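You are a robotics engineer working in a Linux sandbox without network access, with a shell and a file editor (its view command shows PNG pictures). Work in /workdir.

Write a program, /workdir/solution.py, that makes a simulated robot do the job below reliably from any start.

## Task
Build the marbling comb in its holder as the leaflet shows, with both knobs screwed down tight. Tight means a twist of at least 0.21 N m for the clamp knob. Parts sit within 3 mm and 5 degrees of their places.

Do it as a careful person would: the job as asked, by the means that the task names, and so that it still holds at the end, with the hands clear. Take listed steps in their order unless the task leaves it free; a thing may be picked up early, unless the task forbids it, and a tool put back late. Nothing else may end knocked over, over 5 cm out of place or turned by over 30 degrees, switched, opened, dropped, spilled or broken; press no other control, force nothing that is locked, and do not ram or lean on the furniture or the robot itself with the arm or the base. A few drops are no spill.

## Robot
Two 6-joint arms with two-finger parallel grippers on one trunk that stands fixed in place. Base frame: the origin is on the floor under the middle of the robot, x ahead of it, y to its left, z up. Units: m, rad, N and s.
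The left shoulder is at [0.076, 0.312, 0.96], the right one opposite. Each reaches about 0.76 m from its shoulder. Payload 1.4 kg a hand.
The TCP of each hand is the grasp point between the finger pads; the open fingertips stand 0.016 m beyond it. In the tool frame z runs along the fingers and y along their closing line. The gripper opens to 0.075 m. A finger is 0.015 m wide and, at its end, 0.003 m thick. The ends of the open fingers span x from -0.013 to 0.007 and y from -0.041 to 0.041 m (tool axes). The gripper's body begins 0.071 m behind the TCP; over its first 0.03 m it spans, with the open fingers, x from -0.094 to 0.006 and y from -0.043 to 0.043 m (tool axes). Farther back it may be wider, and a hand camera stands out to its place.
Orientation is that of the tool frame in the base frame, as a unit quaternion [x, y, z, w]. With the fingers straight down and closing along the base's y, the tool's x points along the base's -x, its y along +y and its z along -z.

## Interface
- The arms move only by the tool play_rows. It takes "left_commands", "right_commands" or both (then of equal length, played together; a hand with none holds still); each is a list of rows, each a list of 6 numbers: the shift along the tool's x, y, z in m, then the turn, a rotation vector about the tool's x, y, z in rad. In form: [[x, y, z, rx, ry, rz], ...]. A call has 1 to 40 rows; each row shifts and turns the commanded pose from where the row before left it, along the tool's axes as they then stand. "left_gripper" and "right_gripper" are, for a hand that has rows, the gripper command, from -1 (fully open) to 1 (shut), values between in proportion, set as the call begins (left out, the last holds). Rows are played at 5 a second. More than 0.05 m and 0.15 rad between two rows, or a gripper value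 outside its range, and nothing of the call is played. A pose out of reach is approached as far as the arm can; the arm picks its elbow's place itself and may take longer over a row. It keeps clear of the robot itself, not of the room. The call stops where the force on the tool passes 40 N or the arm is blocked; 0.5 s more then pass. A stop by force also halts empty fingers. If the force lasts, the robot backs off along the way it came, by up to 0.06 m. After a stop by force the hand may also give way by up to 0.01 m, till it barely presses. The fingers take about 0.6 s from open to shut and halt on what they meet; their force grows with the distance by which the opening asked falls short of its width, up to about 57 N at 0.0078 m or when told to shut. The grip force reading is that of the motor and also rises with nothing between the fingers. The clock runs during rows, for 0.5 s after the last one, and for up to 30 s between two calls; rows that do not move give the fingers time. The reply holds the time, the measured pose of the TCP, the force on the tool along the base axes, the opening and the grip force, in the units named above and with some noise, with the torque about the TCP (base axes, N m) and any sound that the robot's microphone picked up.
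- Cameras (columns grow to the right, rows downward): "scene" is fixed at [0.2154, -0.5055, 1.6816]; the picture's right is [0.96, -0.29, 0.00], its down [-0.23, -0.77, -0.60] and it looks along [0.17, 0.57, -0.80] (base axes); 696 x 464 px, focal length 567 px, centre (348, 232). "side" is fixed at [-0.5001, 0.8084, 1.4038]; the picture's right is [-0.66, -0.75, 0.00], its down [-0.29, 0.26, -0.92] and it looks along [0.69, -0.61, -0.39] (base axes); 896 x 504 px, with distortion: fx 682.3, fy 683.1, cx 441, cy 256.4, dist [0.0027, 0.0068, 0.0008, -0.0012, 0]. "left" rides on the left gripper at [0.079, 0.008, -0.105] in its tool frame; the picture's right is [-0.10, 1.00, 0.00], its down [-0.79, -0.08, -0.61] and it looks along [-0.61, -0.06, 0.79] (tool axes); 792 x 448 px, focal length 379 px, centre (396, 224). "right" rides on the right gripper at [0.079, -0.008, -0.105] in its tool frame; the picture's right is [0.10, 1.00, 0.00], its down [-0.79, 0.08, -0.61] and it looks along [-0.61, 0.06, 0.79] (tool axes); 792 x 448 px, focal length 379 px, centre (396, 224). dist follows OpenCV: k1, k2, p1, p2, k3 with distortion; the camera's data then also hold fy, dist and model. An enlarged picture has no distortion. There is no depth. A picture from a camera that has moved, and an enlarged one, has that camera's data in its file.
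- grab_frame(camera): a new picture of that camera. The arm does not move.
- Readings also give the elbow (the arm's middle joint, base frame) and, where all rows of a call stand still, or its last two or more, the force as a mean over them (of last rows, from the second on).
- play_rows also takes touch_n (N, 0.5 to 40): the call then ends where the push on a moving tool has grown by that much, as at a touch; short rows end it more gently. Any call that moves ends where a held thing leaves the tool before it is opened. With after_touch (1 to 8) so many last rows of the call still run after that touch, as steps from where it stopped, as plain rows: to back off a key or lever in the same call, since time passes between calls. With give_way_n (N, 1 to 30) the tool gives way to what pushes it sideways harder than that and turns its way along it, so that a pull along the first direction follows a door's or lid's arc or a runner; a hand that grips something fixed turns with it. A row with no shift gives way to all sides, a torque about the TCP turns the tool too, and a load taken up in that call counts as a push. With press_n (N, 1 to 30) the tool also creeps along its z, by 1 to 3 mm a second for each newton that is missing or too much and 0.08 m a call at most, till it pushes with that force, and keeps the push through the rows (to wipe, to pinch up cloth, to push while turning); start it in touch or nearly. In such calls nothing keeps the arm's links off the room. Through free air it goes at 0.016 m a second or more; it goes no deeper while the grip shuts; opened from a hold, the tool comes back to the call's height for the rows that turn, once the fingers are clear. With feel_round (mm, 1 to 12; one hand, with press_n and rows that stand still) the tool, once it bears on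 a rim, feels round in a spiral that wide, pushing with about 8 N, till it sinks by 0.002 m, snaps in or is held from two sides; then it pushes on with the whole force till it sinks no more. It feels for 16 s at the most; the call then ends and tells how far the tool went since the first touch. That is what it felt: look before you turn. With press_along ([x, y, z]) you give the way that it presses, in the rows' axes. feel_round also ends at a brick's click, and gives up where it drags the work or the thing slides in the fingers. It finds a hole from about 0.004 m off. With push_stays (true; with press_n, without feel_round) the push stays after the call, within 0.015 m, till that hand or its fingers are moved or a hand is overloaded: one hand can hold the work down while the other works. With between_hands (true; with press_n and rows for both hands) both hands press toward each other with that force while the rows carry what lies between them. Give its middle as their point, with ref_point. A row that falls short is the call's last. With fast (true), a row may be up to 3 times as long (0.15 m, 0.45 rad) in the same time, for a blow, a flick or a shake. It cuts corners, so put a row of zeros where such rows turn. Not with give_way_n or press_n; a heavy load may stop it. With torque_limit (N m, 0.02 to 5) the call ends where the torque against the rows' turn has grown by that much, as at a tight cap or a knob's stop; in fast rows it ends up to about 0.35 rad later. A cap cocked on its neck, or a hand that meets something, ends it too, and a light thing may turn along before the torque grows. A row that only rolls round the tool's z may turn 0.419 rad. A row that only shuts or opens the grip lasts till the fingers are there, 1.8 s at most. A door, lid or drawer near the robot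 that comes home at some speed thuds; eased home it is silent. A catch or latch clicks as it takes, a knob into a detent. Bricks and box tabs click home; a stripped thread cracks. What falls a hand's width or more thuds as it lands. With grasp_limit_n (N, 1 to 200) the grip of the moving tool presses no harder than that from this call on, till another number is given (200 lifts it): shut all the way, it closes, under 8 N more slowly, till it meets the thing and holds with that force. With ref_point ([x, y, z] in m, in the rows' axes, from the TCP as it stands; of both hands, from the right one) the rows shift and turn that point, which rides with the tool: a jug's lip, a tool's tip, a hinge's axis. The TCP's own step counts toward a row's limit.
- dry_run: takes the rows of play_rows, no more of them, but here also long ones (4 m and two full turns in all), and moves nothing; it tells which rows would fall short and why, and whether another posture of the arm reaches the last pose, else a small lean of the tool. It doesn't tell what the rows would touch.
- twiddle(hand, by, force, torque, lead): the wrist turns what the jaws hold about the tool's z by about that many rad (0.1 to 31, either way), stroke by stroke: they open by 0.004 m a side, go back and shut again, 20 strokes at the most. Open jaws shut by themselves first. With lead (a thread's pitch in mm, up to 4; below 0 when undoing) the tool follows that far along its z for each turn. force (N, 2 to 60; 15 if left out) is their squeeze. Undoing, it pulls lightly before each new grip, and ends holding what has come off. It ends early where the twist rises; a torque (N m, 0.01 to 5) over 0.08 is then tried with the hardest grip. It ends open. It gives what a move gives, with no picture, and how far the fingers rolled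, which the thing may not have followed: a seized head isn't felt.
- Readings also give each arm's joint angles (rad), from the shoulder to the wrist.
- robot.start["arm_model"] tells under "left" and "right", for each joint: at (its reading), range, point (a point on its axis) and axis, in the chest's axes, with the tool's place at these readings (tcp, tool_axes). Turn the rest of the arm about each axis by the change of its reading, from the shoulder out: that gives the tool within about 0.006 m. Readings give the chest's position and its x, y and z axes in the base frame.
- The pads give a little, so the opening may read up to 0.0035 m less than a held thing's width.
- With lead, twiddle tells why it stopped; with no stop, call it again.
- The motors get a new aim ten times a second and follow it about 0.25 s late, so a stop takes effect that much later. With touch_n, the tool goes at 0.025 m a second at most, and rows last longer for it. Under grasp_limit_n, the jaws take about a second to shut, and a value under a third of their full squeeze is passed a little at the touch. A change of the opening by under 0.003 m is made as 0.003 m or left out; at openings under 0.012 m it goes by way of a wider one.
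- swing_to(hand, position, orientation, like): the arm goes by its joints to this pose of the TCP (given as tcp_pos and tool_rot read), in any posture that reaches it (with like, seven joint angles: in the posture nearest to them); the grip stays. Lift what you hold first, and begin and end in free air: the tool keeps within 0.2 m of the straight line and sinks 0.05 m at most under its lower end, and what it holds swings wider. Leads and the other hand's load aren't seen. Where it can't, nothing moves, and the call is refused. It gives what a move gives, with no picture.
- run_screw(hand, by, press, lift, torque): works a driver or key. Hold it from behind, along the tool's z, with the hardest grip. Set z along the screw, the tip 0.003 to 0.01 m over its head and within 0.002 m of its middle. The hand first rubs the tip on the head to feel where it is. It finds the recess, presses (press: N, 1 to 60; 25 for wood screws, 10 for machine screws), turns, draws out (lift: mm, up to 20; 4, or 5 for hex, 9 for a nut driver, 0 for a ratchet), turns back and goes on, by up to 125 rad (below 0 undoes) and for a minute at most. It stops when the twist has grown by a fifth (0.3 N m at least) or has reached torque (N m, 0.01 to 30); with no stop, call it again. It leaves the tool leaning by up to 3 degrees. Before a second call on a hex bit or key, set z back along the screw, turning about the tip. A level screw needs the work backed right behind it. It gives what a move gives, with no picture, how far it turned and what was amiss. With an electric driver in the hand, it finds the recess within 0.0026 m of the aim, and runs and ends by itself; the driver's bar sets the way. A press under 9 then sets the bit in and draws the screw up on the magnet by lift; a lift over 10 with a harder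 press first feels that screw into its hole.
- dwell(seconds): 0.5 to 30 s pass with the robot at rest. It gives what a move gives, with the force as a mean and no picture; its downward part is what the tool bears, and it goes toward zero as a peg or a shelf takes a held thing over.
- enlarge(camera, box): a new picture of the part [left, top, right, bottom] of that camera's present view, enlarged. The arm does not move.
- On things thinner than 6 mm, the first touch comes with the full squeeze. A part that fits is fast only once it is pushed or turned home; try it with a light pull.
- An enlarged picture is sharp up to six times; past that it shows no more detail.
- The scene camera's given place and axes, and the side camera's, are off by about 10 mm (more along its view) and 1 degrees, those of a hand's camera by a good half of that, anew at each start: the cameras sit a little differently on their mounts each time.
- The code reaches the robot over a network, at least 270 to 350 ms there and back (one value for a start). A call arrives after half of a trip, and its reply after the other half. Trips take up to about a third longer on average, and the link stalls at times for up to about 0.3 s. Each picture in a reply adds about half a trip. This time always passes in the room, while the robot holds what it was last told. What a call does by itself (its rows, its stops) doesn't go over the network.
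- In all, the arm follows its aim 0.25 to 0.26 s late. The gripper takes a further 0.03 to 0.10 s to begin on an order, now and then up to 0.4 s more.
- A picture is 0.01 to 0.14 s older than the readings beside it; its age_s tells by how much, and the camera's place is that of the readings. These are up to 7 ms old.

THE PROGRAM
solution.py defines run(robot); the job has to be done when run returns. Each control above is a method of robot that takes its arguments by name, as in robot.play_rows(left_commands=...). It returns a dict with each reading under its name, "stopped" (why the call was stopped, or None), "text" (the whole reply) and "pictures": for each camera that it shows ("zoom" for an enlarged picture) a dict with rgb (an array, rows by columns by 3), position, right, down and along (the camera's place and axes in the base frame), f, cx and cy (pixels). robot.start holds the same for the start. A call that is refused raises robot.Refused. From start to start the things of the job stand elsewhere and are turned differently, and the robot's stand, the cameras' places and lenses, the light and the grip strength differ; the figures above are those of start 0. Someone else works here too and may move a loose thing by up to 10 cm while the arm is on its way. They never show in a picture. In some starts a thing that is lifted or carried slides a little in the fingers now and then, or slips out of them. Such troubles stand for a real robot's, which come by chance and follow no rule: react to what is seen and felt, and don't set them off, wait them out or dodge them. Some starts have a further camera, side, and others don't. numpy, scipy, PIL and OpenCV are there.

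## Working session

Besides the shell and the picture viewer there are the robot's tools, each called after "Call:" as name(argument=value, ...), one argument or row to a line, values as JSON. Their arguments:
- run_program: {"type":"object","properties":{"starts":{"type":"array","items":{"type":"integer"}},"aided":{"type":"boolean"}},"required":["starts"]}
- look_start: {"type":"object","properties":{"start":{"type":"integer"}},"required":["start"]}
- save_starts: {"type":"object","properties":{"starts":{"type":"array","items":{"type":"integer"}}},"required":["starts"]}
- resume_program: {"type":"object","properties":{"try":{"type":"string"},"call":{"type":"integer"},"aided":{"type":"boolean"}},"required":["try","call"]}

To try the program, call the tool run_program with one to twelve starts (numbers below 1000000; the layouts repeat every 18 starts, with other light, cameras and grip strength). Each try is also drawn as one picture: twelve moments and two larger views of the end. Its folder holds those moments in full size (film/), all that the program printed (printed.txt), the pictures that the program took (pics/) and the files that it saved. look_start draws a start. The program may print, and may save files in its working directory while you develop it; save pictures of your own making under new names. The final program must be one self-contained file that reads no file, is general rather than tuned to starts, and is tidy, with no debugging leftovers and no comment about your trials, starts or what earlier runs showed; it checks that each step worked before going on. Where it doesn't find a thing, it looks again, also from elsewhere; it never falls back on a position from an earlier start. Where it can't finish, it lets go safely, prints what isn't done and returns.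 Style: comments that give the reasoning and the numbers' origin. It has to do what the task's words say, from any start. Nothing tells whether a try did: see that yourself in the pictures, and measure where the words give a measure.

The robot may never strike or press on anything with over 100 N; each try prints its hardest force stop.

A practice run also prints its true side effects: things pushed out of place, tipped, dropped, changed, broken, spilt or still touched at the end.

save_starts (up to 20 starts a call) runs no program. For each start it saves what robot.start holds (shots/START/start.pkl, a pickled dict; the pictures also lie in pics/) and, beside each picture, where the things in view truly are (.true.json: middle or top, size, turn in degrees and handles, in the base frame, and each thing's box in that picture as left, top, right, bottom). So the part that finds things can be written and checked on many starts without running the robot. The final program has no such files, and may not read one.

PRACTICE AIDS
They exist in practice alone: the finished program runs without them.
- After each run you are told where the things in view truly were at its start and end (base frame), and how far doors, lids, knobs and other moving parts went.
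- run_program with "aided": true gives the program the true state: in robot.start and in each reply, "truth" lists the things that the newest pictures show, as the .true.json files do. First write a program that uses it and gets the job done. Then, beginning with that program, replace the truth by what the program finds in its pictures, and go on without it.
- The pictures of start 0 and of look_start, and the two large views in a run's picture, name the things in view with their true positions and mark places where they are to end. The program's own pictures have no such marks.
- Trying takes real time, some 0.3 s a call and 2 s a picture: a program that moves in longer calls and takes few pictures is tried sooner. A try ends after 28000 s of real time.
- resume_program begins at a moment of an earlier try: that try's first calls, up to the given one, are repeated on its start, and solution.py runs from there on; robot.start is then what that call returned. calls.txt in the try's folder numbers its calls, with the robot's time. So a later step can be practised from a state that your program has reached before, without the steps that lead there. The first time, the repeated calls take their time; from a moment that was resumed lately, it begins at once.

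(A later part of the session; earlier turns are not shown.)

```bash
cd /workdir; cat src/05_dev* src/10_geometry* src/30_arm*
```

```text
import pickle as _pickle, time as _time, os as _os  # DEV
import numpy as _np  # DEV
_np.set_printoptions(precision=4, suppress=True, linewidth=200)  # DEV
_LOG = None  # DEV
_VIEWS = []  # DEV
_ONLINE = [False]  # DEV
def note(*a):  # DEV
    global _LOG  # DEV
    if not _ONLINE[0]: return print(*a) if _os.environ.get('V') else None  # DEV
    _LOG = _LOG or open('log.txt', 'w')  # DEV
    print(*a, file=_LOG, flush=True)  # DEV
def keep_view(v, mount):  # DEV
    _VIEWS.append(dict(side=v.side, angles=v.angles, opening=v.opening, p=v.pose.p, R=v.pose.R, white=v.white, mount=(mount.p, mount.R)))  # DEV
    v.number = len(_VIEWS) - 1; note('view', v.number)  # DEV
    if _ONLINE[0]: _pickle.dump(_VIEWS, open('views.pkl', 'wb'))  # DEV
def dump_views(name, views, **more):  # DEV
    _pickle.dump(dict(views=[dict(side=v.side, p=v.pose.p, R=v.pose.R, f=v.f, c=v.centre, white=v.white, covered=_np.packbits(v.covered), rgb=(v.rgb // 255).astype("u1")) for v in views], **more), open(name, 'wb'))  # DEV
UNITS = _np.r_[[1e-3] * 3, [_np.pi / 180] * 3]  # DEV
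_KEPT = []  # DEV
def keep(view, *things):  # DEV
    _KEPT.append((view.number, [(t.shape.name, t.pose.p, t.pose.R) for t in things]))  # DEV
    if _ONLINE[0]: _pickle.dump(_KEPT, open('kept.pkl', 'wb'))  # DEV
class Counting:  # DEV
    def __init__(s, robot): s.robot, s.start, s.Refused, s.calls = robot, robot.start, robot.Refused, 0  # DEV
    def __getattr__(s, name):  # DEV
        def call(**k):  # DEV
            s.calls += 1; s.last = getattr(s.robot, name)(**k); return s.last  # DEV
        return call  # DEV
def checkpoint(b, name):  # DEV
    P = lambda T: (_np.array(T.p), _np.array(T.R)); T = lambda t: t and (t.shape.name, P(t.pose))  # DEV
    calls = getattr(b.arms['left'].robot, 'calls', 0); note('CHECKPOINT', name, calls)  # DEV
    arms = {h: dict(offsets=a.offsets, white=a.white, width=a.width, picture_shift=a.picture_shift, mount=P(a.mount), aim=P(a.aim), load=T(a.load), lens={k: v for k, v in a.lens.items() if k != 'rgb'}) for h, a in b.arms.items()}  # DEV
    if _ONLINE[0]: _pickle.dump(dict(calls=calls, arms=arms, holder=P(b.holder.pose), loose=list(map(T, b.loose)), fitted=list(map(T, b.fitted)), leaflet=T(b.leaflet), at_work=[a.side for a in b.at_work]), open(f'state_{name}.pkl', 'wb'))  # DEV
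def restore(kind, robot, d):  # DEV
    S = {x.name: x for x in list(globals().values()) if isinstance(x, Shape)}; T = lambda t: t and Thing(S[t[0]], Pose(*t[1]))  # DEV
    robot.start = dict(robot.dwell(seconds=0.5), pictures={h: dict(a['lens'], rgb=_np.full((448, 792, 3), 128, _np.uint8)) for h, a in d['arms'].items()})  # DEV
    b = kind(robot); robot.calls += d['calls']  # DEV
    for h, a in d['arms'].items(): vars(b.arms[h]).update(a, mount=Pose(*a['mount']), aim=Pose(*a['aim']), load=T(a['load']), lens=robot.start['pictures'][h])  # DEV
    b.calibration.holder, b.loose, b.fitted, b.leaflet, b.at_work = Pose(*d['holder']), list(map(T, d['loose'])), list(map(T, d['fitted'])), T(d['leaflet']), {b.arms[h] for h in d['at_work']}  # DEV
    return b  # DEV
FIRST = [0]  # DEV
OVER, LIMIT = [0], [3000]  # DEV
import collections
import contextlib
import functools
import itertools

import cv2
import numpy as np
from scipy.ndimage import map_coordinates
from scipy.spatial import cKDTree
from scipy.spatial.transform import Rotation

cv2.setNumThreads(1)

MM = 1e-3
DEG = np.pi / 180
UP = np.array([0.0, 0.0, 1.0])
SIDE = {"left": 1, "right": -1}


class Trouble(Exception):
    """A step did not work; the caller looks again and tries anew."""


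# ---------------------------------------------------------------- geometry

def unit(v):
    v = np.asarray(v, float)
    return v / np.maximum(norm(v), 1e-12)[..., None]


def norm(v):
    return np.sqrt(np.einsum("...i,...i", v, v))


def turn(vector):
    """Rotation matrices of rotation vectors."""
    vector = np.asarray(vector, float)
    matrices = Rotation.from_rotvec(vector.reshape(-1, 3)).as_matrix()
    return matrices.reshape(vector.shape + (3,))


def turn_vector(matrix):
    return Rotation.from_matrix(matrix.reshape(-1, 3, 3)).as_rotvec().reshape(matrix.shape[:-1])


def about(axis, angle):
    """Rotation matrices about the x (0), y (1) or z (2) axis."""
    return turn(np.multiply.outer(angle, np.eye(3)[axis]))


def wrap(angle, period=2 * np.pi):
    return (angle + period / 2) % period - period / 2


def bearing(v):
    return np.arctan2(v[..., 1], v[..., 0])


def grid(*axes):
    return np.stack(np.meshgrid(*axes, indexing="ij"), -1).reshape(-1, len(axes))


class Pose:
    """A rigid placement, or a stack of them; `@` applies it to a pose or to points."""

    def __init__(self, p=(0, 0, 0), R=np.eye(3)):
        p, R = np.asarray(p, float), np.asarray(R, float)
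        if p.shape[:-1] != R.shape[:-2]:
            stack = np.broadcast_shapes(p.shape[:-1], R.shape[:-2])
            p, R = np.broadcast_to(p, stack + (3,)), np.broadcast_to(R, stack + (3, 3))
        self.p, self.R = p, R

    def __matmul__(self, other):
        if isinstance(other, Pose):
            return Pose(self.p + (self.R @ other.p[..., None])[..., 0], self.R @ other.R)
        points = np.asarray(other, float)
        if points.ndim == 1:
            return self.p + self.R @ points
        return np.swapaxes(self.R @ np.swapaxes(points, -1, -2) + self.p[..., None], -1, -2)

    def __add__(self, shift):
        return Pose(self.p + shift, self.R)

    def __getitem__(self, index):
        return Pose(self.p[index], self.R[index])

    def inv(self):
        back = np.swapaxes(self.R, -1, -2)
        return Pose(-(back @ self.p[..., None])[..., 0], back)

    @property
    def yaw(self):
        return bearing(self.R[..., 0])

    def turned(self, vector, centre):
        """This pose swung by a rotation vector round a fixed point."""
        R = turn(vector)
        return Pose(centre + (R @ (self.p - centre)[..., None])[..., 0], R @ self.R)

    def minus(self, other):
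        """Shift and rotation vector that lead from the other pose to this one."""
        return np.concatenate([self.p - other.p, turn_vector(self.R @ np.swapaxes(other.R, -1, -2))], -1)


def level(p, yaw=0.0):
    return Pose(p, about(2, yaw))


def hand_turn(heading, tilt):
    """Tool axes with a level closing line and the fingers tilted from straight down toward `heading`."""
    return about(2, heading) @ about(1, np.pi - np.asarray(tilt))


def jacobian(function, x):
    here = function(x)
    return np.column_stack([(function(x + 1e-6 * e) - here) / 1e-6 for e in np.eye(len(x))])


def gauss_newton(residuals, x, steps=4):
    """Least squares on residuals given in standard deviations (those beyond 3 count ever less).

    Returns the solution and its covariance.
    """
    x = np.array(x, float)
    for _ in range(steps):
        r = residuals(x)
        J = jacobian(residuals, x)
        weighted = J.T / np.hypot(1, r / 3)
        x -= np.linalg.solve(weighted @ J, weighted @ r)
    return x, np.linalg.inv(weighted @ J)


RANDOM = np.random.default_rng(0)


def in_pieces(function, items, size):
    """Calls a function on a long array piece by piece, which spares the memory."""
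    return np.concatenate([function(items[first:first + size]) for first in range(0, max(len(items), 1), size)])


def anneal(score, spread, count=3000, rounds=7):
    """The best-scoring vector within +-spread, by random search in shrinking steps."""
    spread = np.asarray(spread, float)
    x = RANDOM.uniform(-1, 1, (4 * count, len(spread))) * spread
    for k in range(rounds):
        best = x[np.argsort(-in_pieces(score, x, 500))[:60]]
        x = best[RANDOM.integers(60, size=count)] + RANDOM.normal(size=(count, len(spread))) * spread * 0.2 * 0.6 ** k
        x[:60] = best
    scores = in_pieces(score, x, 500)
    return x[scores.argmax()], scores.max()


# ---------------------------------------------------------------- solids
# A solid gives the edges that a camera at `eye` sees (points and tangents), tells which
# points it hides, and how far points are from it.

def line_points(a, b, step):
    n = int(np.clip(round(norm(b - a) / step), 2, 60))  # long edges must not outvote the short ones
    return a + (np.arange(n)[:, None] + 0.5) / n * (b - a), np.tile(unit(b - a), (n, 1))


def spaced(a, b, step=5 * MM):
    return np.linspace(a, b, int(np.linalg.norm(b - a) / step) + 2)


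def arc_points(centre, radius, first, last, step):
    n = max(4, int(round((last - first) * radius / step)))
    a = first + (last - first) * (np.arange(n) + 0.5) / n
    return centre + radius * np.c_[np.cos(a), np.sin(a), 0 * a], np.c_[-np.sin(a), np.cos(a), 0 * a]


def polygon(radius, corners, centre=(0, 0)):
    """A regular polygon whose flats are `radius` from its middle, one of them facing +x."""
    a = 2 * np.pi * (np.arange(corners) + 0.5) / corners
    return np.c_[np.cos(a), np.sin(a)] * radius / np.cos(np.pi / corners) + centre


class Prism:
    """An upright prism on a convex, counter-clockwise polygon."""

    def __init__(self, corners, foot, top, step=6 * MM):
        self.corners, self.foot, self.top, self.step = np.array(corners, float), foot, top, step
        sides = unit(np.roll(self.corners, -1, 0) - self.corners)
        outward = np.c_[sides[:, 1], -sides[:, 0], np.zeros(len(sides))]
        self.normals = np.vstack([outward, UP, -UP])
        self.offsets = np.r_[(outward[:, :2] * self.corners).sum(1), top, -foot]

    def edges(self, eye):
        facing, n, found = self.normals @ eye > self.offsets, len(self.corners), []
        for i in range(n):
            a, b = self.corners[i], self.corners[(i + 1) % n]
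            for other, start, end in ((n, np.r_[a, self.top], np.r_[b, self.top]),
                                      (n + 1, np.r_[a, self.foot], np.r_[b, self.foot]),
                                      ((i - 1) % n, np.r_[a, self.foot], np.r_[a, self.top])):
                if facing[i] or facing[other]:
                    found.append(line_points(start, end, self.step))
        return found

    def hides(self, eye, points, margin):
        room, speed = self.offsets + margin - points @ self.normals.T, (eye - points) @ self.normals.T
        t = room / np.where(np.abs(speed) < 1e-12, 1e-12, speed)
        return np.where(speed < 0, t, 0).max(1).clip(0) < np.where(speed >= 0, t, 1).min(1).clip(None, 1)

    def distance(self, points):
        beyond = self.normals @ points.T - self.offsets[:, None]
        side, end = beyond[:-2].max(0), beyond[-2:].max(0)
        return np.where((side > 0) & (end > 0), np.hypot(side, end), np.maximum(side, end))

    def skin(self):
        """Points on the sides and top, 5 mm apart at most: too close for a fingertip to pass between."""
        ring = np.vstack([spaced(a, b) for a, b in zip(self.corners, np.roll(self.corners, -1, 0))])
        top = grid(*map(spaced, self.corners.min(0), self.corners.max(0)), [self.top])
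        sides = [np.c_[ring, np.full(len(ring), z)] for z in spaced(self.foot, self.top)]
        return np.vstack(sides + [top[self.distance(top) < 1e-6]])


def box(xs, ys, zs, step=6):
    """A box from its extents in mm."""
    (x0, x1), (y0, y1), (z0, z1) = (np.sort(v) * MM for v in (xs, ys, zs))
    return Prism([(x0, y0), (x1, y0), (x1, y1), (x0, y1)], z0, z1, step * MM)


class Rod(Prism):
    """An upright cylinder, or a cone with two radii (foot, top); sizes in mm."""

    def __init__(self, radii, zs, centre=(0, 0), rims=(True, True), step=1.0):
        self.radii, self.rims = np.broadcast_to(radii, 2) * MM, rims
        self.centre = np.r_[centre, 0] * MM
        outline = polygon(0.97 * self.radii.min(), 12, self.centre[:2])
        super().__init__(outline, zs[0] * MM, zs[1] * MM, step * MM)

    def edges(self, eye):
        v, found = eye - self.centre, []
        slope = (self.radii[1] - self.radii[0]) / (self.top - self.foot)
        cosine = (self.radii[0] + slope * (v[2] - self.foot)) / np.hypot(v[0], v[1])
        facing, half = bearing(v), np.arccos(np.clip(cosine, -1, 1))
        ends = self.centre + self.foot * UP, self.centre + self.top * UP
        if abs(cosine) < 1:
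            for a in (facing - half, facing + half):
                out = np.array([np.cos(a), np.sin(a), 0])
                found.append(line_points(ends[0] + self.radii[0] * out, ends[1] + self.radii[1] * out, self.step))
        for end, radius, whole, drawn in zip(ends, self.radii, (v[2] < self.foot, v[2] > self.top), self.rims):
            seen = np.pi if whole else half
            if drawn and seen > 0:
                found.append(arc_points(end, radius, facing - seen, facing + seen, self.step))
        return found


class Mark:
    """Something that shows edges but has no body."""

    def hides(self, eye, points, margin):
        return np.zeros(len(points), bool)

    def skin(self):
        return np.zeros((0, 3))


class Hole(Mark):
    """The rim of a hole in a top face; sizes in mm."""

    def __init__(self, centre, radius):
        self.centre, self.radius = np.array(centre) * MM, radius * MM

    def edges(self, eye):
        return [arc_points(self.centre, self.radius, 0, 2 * np.pi, 0.8 * MM)] if eye[2] > self.centre[2] else []


class Wire(Mark):
    """A line through given points that shows as an edge from wherever it is looked at."""

    def __init__(self, points, step):
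        self.points, self.step = points, step

    def edges(self, eye):
        return [line_points(a, b, self.step) for a, b in zip(self.points, self.points[1:])]


class Shape:
    """Solids that make up one kind of thing, and patches (colour, points) that help to find it."""

    def __init__(self, name, solids, patches=()):
        self.name, self.solids, self.patches = name, solids, patches
        skin = np.vstack([solid.skin() for solid in solids])
        self.skin = skin[np.unique((skin / (1.5 * MM)).round(), axis=0, return_index=True)[1]]


class Thing:
    """A shape at a pose."""

    def __init__(self, shape, pose):
        self.shape, self.pose = shape, pose

    def at(self, pose):
        return Thing(self.shape, pose)

    def hides(self, eye, points, margin=0.7 * MM):
        back = self.pose.inv
        eye, points = back @ eye, back @ points
        return np.any([solid.hides(eye, points, margin) for solid in self.shape.solids], 0)

    def distance(self, points):
        back, solids = self.pose.inv, [solid for solid in self.shape.solids if not isinstance(solid, Mark)]
        gaps = in_pieces(lambda some: np.min([solid.distance(back @ some) for solid in solids], 0), points.reshape(-1, 3), 5000)
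        return gaps.reshape(points.shape[:-1])

# ---------------------------------------------------------------- the arms
# Link sizes and joint ranges are those of robot.start["arm_model"]. The six angles used here are:
# bearing, lean of the upper arm, bend of the elbow, bend of the wrist, side swing and roll.

UPPER_ARM, FOREARM, WRIST_LINK = 0.264, 0.25224, 0.074
< truncated lines 355-424 >
..., 2, 3))
    out = y - opening / 2 / MM
    parts = [(0.8 * (far - x), x - near, -out, 0.92 * (out - thick), z - 15.5, -71 - z),  # the fingers
             (-94 - x, x - 9, y - 45, z + 68, -101 - z),  # their drive
             (np.hypot(x + 44, y) - 35, z + 101, -260 - z),  # the wrist
             (-x, x - 80, y - 18, z + 100, -140 - z),  # the camera's bracket
             (norm(points - camera) / MM - CAMERA_RADIUS,)]
    return functools.reduce(np.minimum, (functools.reduce(np.maximum, part) for part in parts)) * MM


def hand_corners(openings):
    """For each opening, the points of the hand, camera aside, that can be its lowest."""
    slices = np.array([(x, s * y, z, s) for z, far, near, thick in FINGER_SLICES for x in (far, near) for y in (0, thick) for s in (-1, 1)])
    corners = np.vstack([slices, grid((-94, 9), (-45, 45), (-68, -101), [0])])
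    return corners[:, :3] * MM + np.multiply.outer(openings / 2, np.outer(corners[:, 3], [0, 1, 0]))


# A hand as the other hand has to reckon with it: fingers, drive, wrist and camera.
HAND = Shape("hand", [box((-45, 9), (-40, 40), (-35, 16)), box((-94, 9), (-48, 48), (-101, -35)),
                      box((-82, -6), (-38, 38), (-260, -101)), box((9, 108), (-32, 32), (-140, -85))])
HAND.skin = HAND.skin[::5]


class Arm:
    """One arm. Poses are true poses in the base frame: the joints' offsets are put in and taken out here."""

    def __init__(self, robot, side):
        self.robot, self.side, self.base = robot, side, arm_base(side)
        self.offsets, self.mount, self.white = np.zeros(6), nominal_mount(side), None
        self.load, self.width = None, 0.0  # the thing held, in the tool frame, and the opening that it gave
        self.lens = robot.start["pictures"][side]
        self.take(robot.start)
        self.aim, self.rests = self.read, 0  # the pose last commanded, as the motors would read it
        # The place given with a picture is about a millimetre off the motors' readings, by a steady shift.
        self.picture_shift = (View(self.lens).pose @ nominal_mount(side).inv).p - self.read.p

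    def take(self, reply):
        self.reply = reply
        self.read = Pose(reply[self.side + "_tcp_pos"], Rotation.from_quat(reply[self.side + "_tool_rot"]).as_matrix())
        self.opening = reply[self.side + "_opening"]
        self.force = np.array(reply.get(self.side + "_mean force", reply[self.side + "_ft_force"]))
        self.torque = np.array(reply[self.side + "_torque"])

    @property
    def pose(self):
        return forward(self.side, inverse(self.side, self.read) + self.offsets)

    def held(self, pose=None):
        """The thing in the hand, where it is now or would be with the tool at a pose."""
        return self.load.at((pose or self.pose) @ self.load.pose)

    def check_load(self):
        if self.load and self.opening < max(self.width - 4 * MM, self.width / 2):
            name, self.load = self.load.shape.name, None
            raise Trouble(f"a {name} has slipped out of the fingers")

    def joints(self, pose):
        return inverse(self.side, pose) - self.offsets

    def leeway(self, pose):
        """How far, in rad, the nearest joint stays from its limit at a pose (negative: out of reach)."""
        q = self.joints(pose)
        return np.minimum(q - JOINT_LOW, JOINT_HIGH - q).min(-1)

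    def play(self, aims, opening=None, hold=0, **options):
        """Plays one row for each aim; returns why it stopped early, if it did."""
        if _ONLINE[0] and self.reply["clock"] > LIMIT[0]: raise TimeoutError  # DEV
        aims = list(aims)
        aims += [aims[-1] if aims else self.aim] * hold
        if opening is not None:
            options[self.side + "_gripper"] = float(np.clip(1 - opening / 0.0375, -1, 1))
        for first in range(0, len(aims), 40):
            rows, before = [], self.aim
            for aim in aims[first:first + 40]:
                step, self.aim = self.aim.inv @ aim, aim
                rows.append(np.r_[step.p, turn_vector(step.R)].tolist())
            try:
                self.take(self.robot.play_rows(**{self.side + "_commands": rows}, **options))
            except self.robot.Refused as refusal:
                self.aim = before
                raise Trouble(f"the robot refuses a move: {refusal}") from refusal
            lag = self.aim.minus(self.read)
            note("play", self.side, self.reply["clock"], len(rows), self.pose.p, (lag[:3] / MM).round(1), (lag[3:] / DEG).round(1), self.force, self.torque, self.opening, self.reply[self.side + "_grip_force"], self.reply["stopped"] or "", *[l for l in self.reply["text"].splitlines() if "sound" in l.lower() or "hear" in l.lower()])  # DEV
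            if self.reply["stopped"] or norm(lag[:3]) > 0.02:
                note("STOP", self.reply["text"][:600])  # DEV
                if not self.reply["stopped"] and norm(self.force) > 8:  # the aim still holds and makes the arm press
                    self.line(self.read)
                    return "it has met something"
                self.aim, self.rests = self.read, 0  # the robot has dropped its old aim
                return self.reply["stopped"] or "fell short"
        return None

    def find_aim(self):
        """After a stop the aim is only roughly known. At rest in free air it lies at the tool, give or take 2 mm."""
        if norm(self.force) < 8:
            self.rests += 1
            change = self.read.minus(self.aim) / min(self.rests, 5)
            self.aim = self.aim.turned(change[3:], self.aim.p) + change[:3]

    def swing(self, *poses, pace=1.0, **options):
        """Goes through poses on straight lines in joint space, which stay within the joints' ranges."""
        q, aims = inverse(self.side, self.aim), []
        for pose in poses:
            goal = self.joints(pose)
            fine = forward(self.side, np.linspace(q, goal, 21))
            steps = np.abs(fine[1:].minus(fine[:-1]))
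            rows = 20 * max(norm(steps[:, :3]).max() / 0.046, norm(steps[:, 3:]).max() / 0.14) / pace
            aims += list(forward(self.side, np.linspace(q, goal, int(rows) + 2)[1:]))
            q = goal
        return self.play(aims, **options)

    def command(self, pose):
        """What the motors read when the tool is truly at a pose."""
        return forward(self.side, self.joints(pose))

    def line(self, aim, pace=1.0, **options):
        """Moves the aim on a straight line."""
        start, change = self.aim, aim.minus(self.aim)
        rows = int(max(norm(change[:3]) / 0.046, norm(change[3:]) / 0.14) / pace) + 1
        steps = np.linspace(0, 1, rows + 1)[1:, None] * change
        return self.play(start.turned(steps[:, 3:], start.p) + steps[:, :3], **options)

    def shift(self, change, **options):
        """Moves the tool by a vector, keeping the strain with which the soft joints now follow their aim."""
        return self.line(self.aim_for(self.pose + change), **options)

    def rise(self, height, **options):
        """Lifts the tool by a height, or as far as the arm reaches."""
        for step in np.linspace(height, 0, 5, endpoint=False):
            if self.leeway(self.pose + step * UP) > min(0, self.leeway(self.pose)) - 0.1:
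                return self.shift(step * UP, **options)
        return None

    def aim_for(self, pose):
        """The aim that takes the tool to a pose if each joint trails its aim as it does now."""
        trail = inverse(self.side, self.aim) - inverse(self.side, self.read)
        return forward(self.side, self.joints(pose) + trail)

    def settle(self, goal, point=(0, 0, 0), within=(0.6 * MM, 1.2 * MM), tries=6, **options):
        """Corrects the aim till a point of the tool is where the goal pose has it, `within` (level, in height)."""
        for attempt in range(tries + 1):
            error = self.pose @ point - goal @ point
            note("settle", (error / MM).round(1), (self.pose.minus(goal)[3:] / DEG).round(1))  # DEV
            if norm(error[:2]) < within[0] and abs(error[2]) < within[1]:
                return True
            aim = self.aim_for(goal)
            blocked = norm(self.force) > 12 or (norm(aim.p - self.read.p) > 14 * MM and attempt > 0)  # beyond the joints' friction
            if attempt == tries or blocked or self.line(aim, hold=2, **options):
                return False

    def foresee(self, opening=None):
        """A view that only tells where points would show in a picture taken now."""
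        view = View(self.lens, self.pose @ self.mount, self.white)
        view.covered = finger_cover(view, self.mount, self.opening if opening is None else opening)
        return view

    def look(self, at=None, width=None):
        """A picture from the hand's camera; enlarged to `width` metres round the point `at`, if given."""
        if at is None:
            picture = self.robot.grab_frame(camera=self.side)["pictures"][self.side]
        else:
            whole = self.foresee()
            half = np.array([1, 0.565]) * np.clip(whole.f * width / 2 / norm(at - whole.pose.p), 66, 390)
            middle = np.clip(whole.project(at), half, whole.size - half)
            box_ = np.r_[middle - half, middle + half].tolist()
            picture = self.robot.enlarge(camera=self.side, box=box_)["pictures"]["zoom"]
        view = View(picture, white=None if at is None else self.white)
        read = view.pose @ nominal_mount(self.side).inv + -self.picture_shift
        note("look", self.side, (read.minus(self.read)[:3] / MM).round(2), (read.minus(self.read)[3:] / DEG).round(2))  # DEV
        self.read = read  # the arm creeps on for a second after a move, and this reading is the newer one
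        view.side, view.angles, view.opening = self.side, inverse(self.side, read), self.opening
        self.place(view)
        keep_view(view, self.mount)  # DEV
        return view

    def place(self, view):
        """Gives a view its camera's pose by the present calibration."""
        view.pose = forward(self.side, view.angles + self.offsets) @ self.mount
        view.covered = finger_cover(view, self.mount, view.opening)

    def find_mount(self, views):
        """Finds where the camera truly sits from the open fingers' outline, dark against what lies behind."""
        wires = [Wire(on_finger(FINGER_OUTLINE, s, self.opening)[::s], 1.5 * MM) for s in (-1, 1)]
        fingers = Thing(Shape("fingers", wires), Pose())
        for view in views:
            view.pose, view.covered = nominal_mount(self.side), np.zeros_like(view.covered)
        points, tangents = (v[::3] for v in outline(views[0], fingers))
        along = unit(views[0].project(points + 1e-4 * tangents) - views[0].project(points))
        outward = 3 * np.c_[along[:, 1], -along[:, 0]]

        def contrast(shifts):
            pixels = views[0].project(points + shifts[:, None])
            steps = [view.brightness(pixels + outward) - view.brightness(pixels - outward) for view in views]
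            return np.clip(steps, -0.3, 0.3).mean((0, 2))

        shift, _ = anneal(contrast, [15 * MM] * 3, 1000)
        fit = track(views, fingers.at(Pose(shift)), [5 * MM] * 3 + [0.2 * DEG] * 3, (4, 3, 2))
        if fit.share > 0.85:
            self.mount = fit.pose.inv @ nominal_mount(self.side)
        for view in views:
            self.place(view)
        note("mount", self.side, fit.share, (self.mount.minus(nominal_mount(self.side)) / [MM, MM, MM, DEG, DEG, DEG]).round(2))  # DEV
        return fit.share > 0.85


class Calibration:
    """The holder's pose and both arms' offsets, fitted to all pictures of the holder so far.

    The motors' readings are degrees off, but by offsets that stay put: with them the tool is known to
    under a millimetre. The unknowns are the holder (x, y, z, yaw) and, for each arm, six joint offsets
    and a small shift of the camera and turn round the TCP, of which the fingers' outline tells little.
    """

    USUAL = np.r_[0.6, 0, 0.811, 0, np.zeros(24)]
    SPREAD = np.r_[0.045, 0.045, 0.004, 0.04, np.tile([0.03, 0.012, 0.012, 0.05, 0.04, 0.04] + [0.0002] * 3 + [0.005] * 3, 2)]
    NOISE = np.diag([0.6 * MM] * 3 + [0.12 * DEG] * 3) ** 2  # what the joints' play leaves unexplained

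    def __init__(self, arms):
        self.arms, self.x, self.covariance = arms, self.USUAL.copy(), np.diag(self.SPREAD ** 2)
        self.mounts, self.sightings = {}, {side: [] for side in arms}
        self.holder = level(self.x[:3])

    def unknowns(self, side, x):
        own = x[4:16] if side == "left" else x[16:]
        return own[:6], self.mounts[side].turned(own[9:], np.zeros(3)) + own[6:9]

    def add(self, view, fit):
        """Takes in one sighting of the holder, tracked round the camera's place."""
        whiten = np.linalg.cholesky(np.linalg.inv(4 * np.linalg.inv(fit.information) + self.NOISE)).T
        camera, sightings = fit.pose.inv @ view.pose, self.sightings[view.side]
        sightings.append((view.angles, camera.p, camera.R, whiten))
        del sightings[8:-30]  # the first, widely spread ones and the latest
        stacks = {side: [np.array(v) for v in zip(*seen)] for side, seen in self.sightings.items() if seen}

        def residuals(x):
            parts = [(x - self.USUAL) / self.SPREAD]
            for side, (angles, p, R, whiten) in stacks.items():
                offsets, mount = self.unknowns(side, x)
                error = (level(x[:3], x[3]) @ Pose(p, R)).minus(forward(side, angles + offsets) @ mount)
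                parts.append((whiten @ error[..., None]).ravel())
            return np.concatenate(parts)

        self.x, self.covariance = gauss_newton(residuals, self.x, 4 if len(sightings) < 6 else 1)
        self.holder = level(self.x[:3], self.x[3])
        for side in stacks:
            self.arms[side].offsets, self.arms[side].mount = self.unknowns(side, self.x)

    def doubt(self, view):
        """A root of the covariance with which the holder's pose round this view's camera is foreseen."""
        self.mounts.setdefault(view.side, self.arms[view.side].mount)

        def camera(x):
            offsets, mount = self.unknowns(view.side, x)
            seen = self.holder @ level(x[:3], x[3]).inv @ forward(view.side, view.angles + offsets) @ mount
            return seen.minus(view.pose)

        J = jacobian(camera, self.x)
        return np.linalg.cholesky(J @ self.covariance @ J.T + 4 * self.NOISE)

    def sight(self, view, tries=4):
        """Finds the empty holder in a view from an arm that is not yet well known, and learns from it."""
        for _ in range(tries):
            if self.sightings[view.side] and len(outline(view, Thing(HOLDER, self.holder))[0]) < 250:
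                break
            fit = locate([view], Thing(HOLDER, self.holder), self.doubt(view), pivot=view.pose.p, tries=0)
            note("sight", view.side, 0, round(fit.share, 2), fit.count)  # DEV
            if fit.share > 0.86 and fit.count > 250:
                self.add(view, fit)
                return True
        return False
```

```bash
cd /workdir; sed -n 1,76p src/30_arm.py; cat src/25_parts.py
```

```text
# ---------------------------------------------------------------- the arms
# Link sizes and joint ranges are those of robot.start["arm_model"]. The six angles used here are:
# bearing, lean of the upper arm, bend of the elbow, bend of the wrist, side swing and roll.

UPPER_ARM, FOREARM, WRIST_LINK = 0.264, 0.25224, 0.074
WRIST_TO_TCP = np.array([0.044, 0, 0.1663])
JOINT_LOW = np.array([-2.0, -1.5, 0.46, -1.27, -1.48, -2.02])  # the elbow is kept off its stretched, singular end
JOINT_HIGH = np.array([2.0, 2.0, 2.3, 1.74, 1.48, 2.02])  # and from folding the hand into the arm's own base


def arm_base(side):
    return np.array([0.06, 0.3 * SIDE[side], 0.96])


def forward(side, q):
    """The tool's pose at joint angles q."""
    leans = np.cumsum(q[..., 1:4], -1)
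    out, up = (trig(leans) @ [UPPER_ARM, FOREARM, WRIST_LINK] for trig in (np.sin, np.cos))
    wrist = arm_base(side) + np.stack([(out + 0.02) * np.cos(q[..., 0]), (out + 0.02) * np.sin(q[..., 0]), up], -1)
    R = about(2, q[..., 0]) @ about(1, leans[..., 2]) @ about(0, -q[..., 4]) @ about(2, q[..., 5])
    return Pose(wrist + R @ WRIST_TO_TCP, R)


def inverse(side, pose):
    """The joint angles for a tool pose; out of reach the elbow's bend comes out negative."""
    wrist = pose.p - pose.R @ WRIST_TO_TCP - arm_base(side)
    R = about(2, -bearing(wrist)) @ pose.R
    last = np.arctan2(R[..., 0, 2], R[..., 2, 2]) % (2 * np.pi)
    out = norm(wrist[..., :2]) - 0.02 - WRIST_LINK * np.sin(last)
    up = wrist[..., 2] - WRIST_LINK * np.cos(last)
    cosine = (out ** 2 + up ** 2 - UPPER_ARM ** 2 - FOREARM ** 2) / (2 * UPPER_ARM * FOREARM)
    bend = np.arccos(np.clip(cosine, -1, 1))
    lean = np.arctan2(out, up) - np.arctan2(FOREARM * np.sin(bend), UPPER_ARM + FOREARM * np.cos(bend))
    return np.stack([bearing(wrist), lean, bend + np.minimum(1 - cosine, 0), last - lean - bend,
                     np.arcsin(np.clip(R[..., 1, 2], -1, 1)), np.arctan2(R[..., 1, 0], R[..., 1, 1])], -1)


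def nominal_mount(side):
    """The hand camera in the tool frame, as the robot gives it."""
    s = SIDE[side]
    axes = np.array([[-0.0975 * s, 0.9952, 0], [-0.7872, -0.0772 * s, -0.6119], [-0.609, -0.0596 * s, 0.791]])
    return Pose([0.0792, 0.0078 * s, -0.1047], turn(turn_vector(axes.T)))


# A finger's outline as its own camera sees it, in mm, with y counted outward from the pad.
FINGER_OUTLINE = np.array([(-41.5, 0.6, -31.4), (-6.2, -0.4, 13.8), (6.2, -0.2, 15.3), (8.0, 1.8, 13.6),
                           (8.3, 6.4, -13.5), (9.1, 21.2, -51.3)])
# Slices through a finger: z, far x, near x and thickness.
FINGER_SLICES = np.array([(15.5, -6, 5, 2), (12, -8, 8, 2.5), (4, -14, 8, 4), (-14, -27, 8.5, 6.5), (-34, -44, 9, 14),
                          (-52, -68, 9, 21.5), (-68, -94, 9, 30)])
CAMERA_RADIUS, CAMERA_BEHIND = 21, 9  # mm: a ball round the camera, its middle this far behind the lens


def on_finger(points, finger, opening):
    return points * MM * [1, finger, 1] + [0, finger * opening / 2, 0]


def finger_cover(view, mount, opening):
    """The pixels that the hand's own fingers and their rail cover."""
    corners = [[(x, y, z) for x, y in ((far, 0), (near, 0), (near, thick))] for z, far, near, thick in FINGER_SLICES]
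    corners.append([(-94, 0, -90), (9, 0, -90), (9, 30, -90)])
    pieces = [on_finger(np.array(a + b), s, opening) for s in (-1, 1) for a, b in zip(corners, corners[1:])]
    pieces.append(grid([8], (-60, 60), (-57, -90)) * MM)
    cover = np.zeros(view.covered.shape, np.uint8)
    for piece in pieces:
        pixels = view.project(view.pose @ mount.inv @ piece).clip(-9000, 9000)
        cv2.fillConvexPoly(cover, cv2.convexHull(pixels.round().astype(np.int32)), 1)
    return cv2.dilate(cover, np.ones((5, 5), np.uint8)) > 0


def hand_distance(points, opening, camera):
    """No more than the distance of points (tool frame) from the hand, whose sizes are in mm here."""
    x, y, z = np.moveaxis(points / MM, -1, 0)
    y = np.abs(y)
    far, near, thick = (np.interp(-z, -FINGER_SLICES[:, 0], FINGER_SLICES[:, k]) for k in (1, 2, 3))


# ---------------------------------------------------------------- the kit
# Sizes are in mm, from fitting each part's outline to calibrated pictures.

# Tints are log(red/green), log(green/blue) and log(green), each relative to the neutral surfaces;
# the second triple is how far shading and reflections move them.
COLOURS = {
    "pale wood": ((0.18, 0.33, -0.1), (0.05, 0.07, 0.35)),
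    "wood": ((0.28, 0.38, -0.25), (0.08, 0.11, 0.4)),
    "dark wood": ((0.30, 0.22, -0.9), (0.09, 0.09, 0.4)),
    "neutral": ((0.0, 0.0, -0.1), (0.06, 0.07, 0.4)),
    "paper": ((0.01, 0.02, 0.4), (0.08, 0.1, 0.2)),
    "red": ((0.96, 0.02, -0.88), (0.24, 0.13, 0.7)),
    "blue": ((-0.47, -0.39, -0.45), (0.18, 0.12, 0.5)),
    "yellow": ((0.11, 1.05, -0.05), (0.09, 0.33, 0.5)),
    "black": ((0.0, -0.02, -1.2), (0.1, 0.12, 0.45)),
}


def ring(radius, z, count=12):
    return np.c_[polygon(radius, count), np.full(count, z)] * MM


def board(half_x, half_y, z=0):
    """Patches of a wooden rectangle: wood just within its rim and none just beyond."""
    def rim(x, y):
        return np.r_[grid((-x, x), np.arange(-y, y, 12), [z]), grid(np.arange(-x, x, 4), (-y, y), [z])] * MM
    return [("wood", rim(half_x - 6, half_y - 6)), ("not wood", rim(half_x + 12, half_y + 12))]


# The pin bar's frame: origin in the middle of its top, x away from the robot, y along the bar.
BAR_HEIGHT = 71 * MM
TABLE_FRONT, TABLE_SIDE = -0.288, 0.52  # the table's edges in this frame
STUD_Y, STUD_HEIGHT = 128, 38.7
STUD_TOPS = grid([0], (-STUD_Y, STUD_Y), [STUD_HEIGHT]) * MM
THICK_HOLES = [(12.5, 34 * (k + 0.5), 0) for k in range(-3, 3)]
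THIN_HOLES = [(-12.5, 34 * k, 0) for k in range(-3, 4)]
PEG_HOLES = [(0, 153 * s, 0) for s in (-1, 1)]
BAR = Shape("pin bar", [box((-25.1, 25.1), (-180.1, 180.1), (-12, 0))]
            + [Rod(2.9, (0, STUD_HEIGHT), (0, s * STUD_Y), rims=(False, False), step=2) for s in (-1, 1)]
            + [Hole(c, r) for holes, r in ((THICK_HOLES, 2.56), (THIN_HOLES, 1.64), (PEG_HOLES, 4.08)) for c in holes])
HOLDER = Shape("holder", BAR.solids + [box((-39.5, 39.5), (-199.6, 199.6), (-71, -64.8), 10)]
               + [box((-35.6, 35.6), (s * 166.7, s * 189.7), (-64.8, -2.4)) for s in (-1, 1)], [
    ("pale wood", grid((-20, 0, 20), np.linspace(-172, 172, 12), [0]) * MM),
    ("dark wood", np.r_[grid([-33], np.linspace(-190, 190, 14), [-65]), grid([-35], (-178, 178), (-50, -30, -10)),
                        grid((-20, 0, 20), (-185, 185), [-2])] * MM),
    ("neutral", np.r_[grid([-50], np.linspace(-190, 190, 12), [-71]), grid((-30, 0, 30), (-210, 210), [-2])] * MM)])

HEAD = 11  # the height of a pin's or peg's head; their origin is in the middle of the head, the tip below it


def headed(name, colour, head, shaft, blunt, length, point=5):
    """A pin or peg from the radii of its head, shaft and very tip, its length and the length of its point."""
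    top, tip = HEAD / 2, HEAD / 2 - length
    shape = Shape(name, [Rod(head, (-top, top - 0.8), step=0.6),
                         Rod((head, head - 0.8), (top - 0.8, top), rims=(False, True), step=0.6),
                         Rod(shaft, (tip + point, -top), rims=(False, False)),
                         Rod((blunt, shaft), (tip, tip + point), rims=(True, False), step=0.3)],
                  [(colour, np.r_[ring(head - 2.5, 3, 6), ring(head - 2.5, -3, 6)]),
                   ("not " + colour, np.r_[ring(head + 6, 0, 10), grid([0], [0], (-top - 9, top + 9)) * MM])])
    shape.colour, shape.head, shape.tip = colour, head * MM, tip * MM * UP
    return shape


THICK = headed("thick pin", "red", 6, 2.48, 0.6, 61)
THIN = headed("thin pin", "blue", 6, 1.5, 0.6, 61)
PEG = headed("guide peg", "yellow", 8, 4, 0.9, 43)
PEG.patches += [("wood", grid([0], [0], np.linspace(-30, -14, 5)) * MM), ("not wood", grid([0], (-11, 11), (-28, -16)) * MM)]

# A knob's origin is in the middle of its octagonal grip, under which sits a round boss.
KNOB = Shape("knob", [Prism(polygon(14.78 * MM, 8), -6 * MM, 6 * MM, MM), Hole((0, 0, 6), 3.28),
                      Rod(8, (-12, -6), rims=(True, False))],
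             [("black", np.r_[ring(11, 4), ring(6, 0, 6)]), ("not black", ring(27, 0))])
KNOB.tip = -12 * MM * UP

# The origin of the strips and of a pin block is in the middle of their top face. The clamp bar's edges are
# rounded, so that it looks a little smaller than the fingers find it.
CORK_THICKNESS, CLAMP_THICKNESS, HANDLE_WIDTH, HANDLE_HEIGHT, STRIP_END = 4, 12, 18, 28, 168
STRIP_HOLES = [Hole((0, s * STUD_Y, 0), 3.6) for s in (-1, 1)]
STRIP_PATCHES = board(22, STRIP_END) + [("not wood", np.array([hole.centre for hole in STRIP_HOLES])),
                                        ("wood", np.vstack([hole.centre + ring(6.5, 0, 6) for hole in STRIP_HOLES]))]
CORK = Shape("cork strip", [box((-22, 22), (-STRIP_END, STRIP_END), (-CORK_THICKNESS, 0), 1.2)] + STRIP_HOLES, STRIP_PATCHES)
CLAMP = Shape("clamp bar", [box((-21.8, 21.8), (-167.7, 167.7), (-11.4, 0), 1.5), box((-8.4, 8.4), (-73.6, 73.6), (0, 27), 4)]
              + STRIP_HOLES, STRIP_PATCHES)
STRIP = Shape("strip", CORK.solids, STRIP_PATCHES[:2])  # either of them, seen from afar
THICKNESS = {CORK: CORK_THICKNESS * MM, CLAMP: CLAMP_THICKNESS * MM}
BLOCK = Shape("pin block", [box((-36, 36), (-76, 76), (-26, 0), 4)], board(36, 76))
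RACK_HEIGHT = 12
RACK = Shape("rack", [box((-63.5, 63.5), (s * 95, s * 107), (0, RACK_HEIGHT), 3) for s in (-1, 1)]
             + [box((-8, 8), (-95, 95), (0, 3), 4)])

# The leaflet's frame lies in its face, x across it and z up along it; it leans back from its foot.
LEAFLET_LEAN = 30 * DEG
LEAFLET = Shape("leaflet", [box((0, 1.5), (-210, 210), (0, 330), 8)],
                [("paper", np.r_[grid([0], (-205, 205), np.arange(10, 320, 20)), grid([0], np.arange(-200, 201, 20), (4, 14))] * MM),
                 ("not paper", np.r_[grid([0], (-222, 222), np.arange(10, 320, 20)), grid([-9], np.arange(-200, 201, 20), [-8])] * MM)])
LEAFLET.skin = grid([0], np.linspace(-210, 210, 36), np.linspace(0, 330, 28)) * MM  # no fingertip comes near it

# A counter 0.9 m high stands just off the table's near left corner; in the pin bar's frame, with 15 mm to spare.
COUNTER = Shape("counter", [box((-600, -255), (520, 760), (-71, 105))])
COUNTER.skin = COUNTER.skin[np.unique((COUNTER.skin / (10 * MM)).round(), axis=0, return_index=True)[1]]

KIT = {CORK: 1, CLAMP: 1, BLOCK: 2, THICK: 6, THIN: 7, PEG: 2, KNOB: 2}
```

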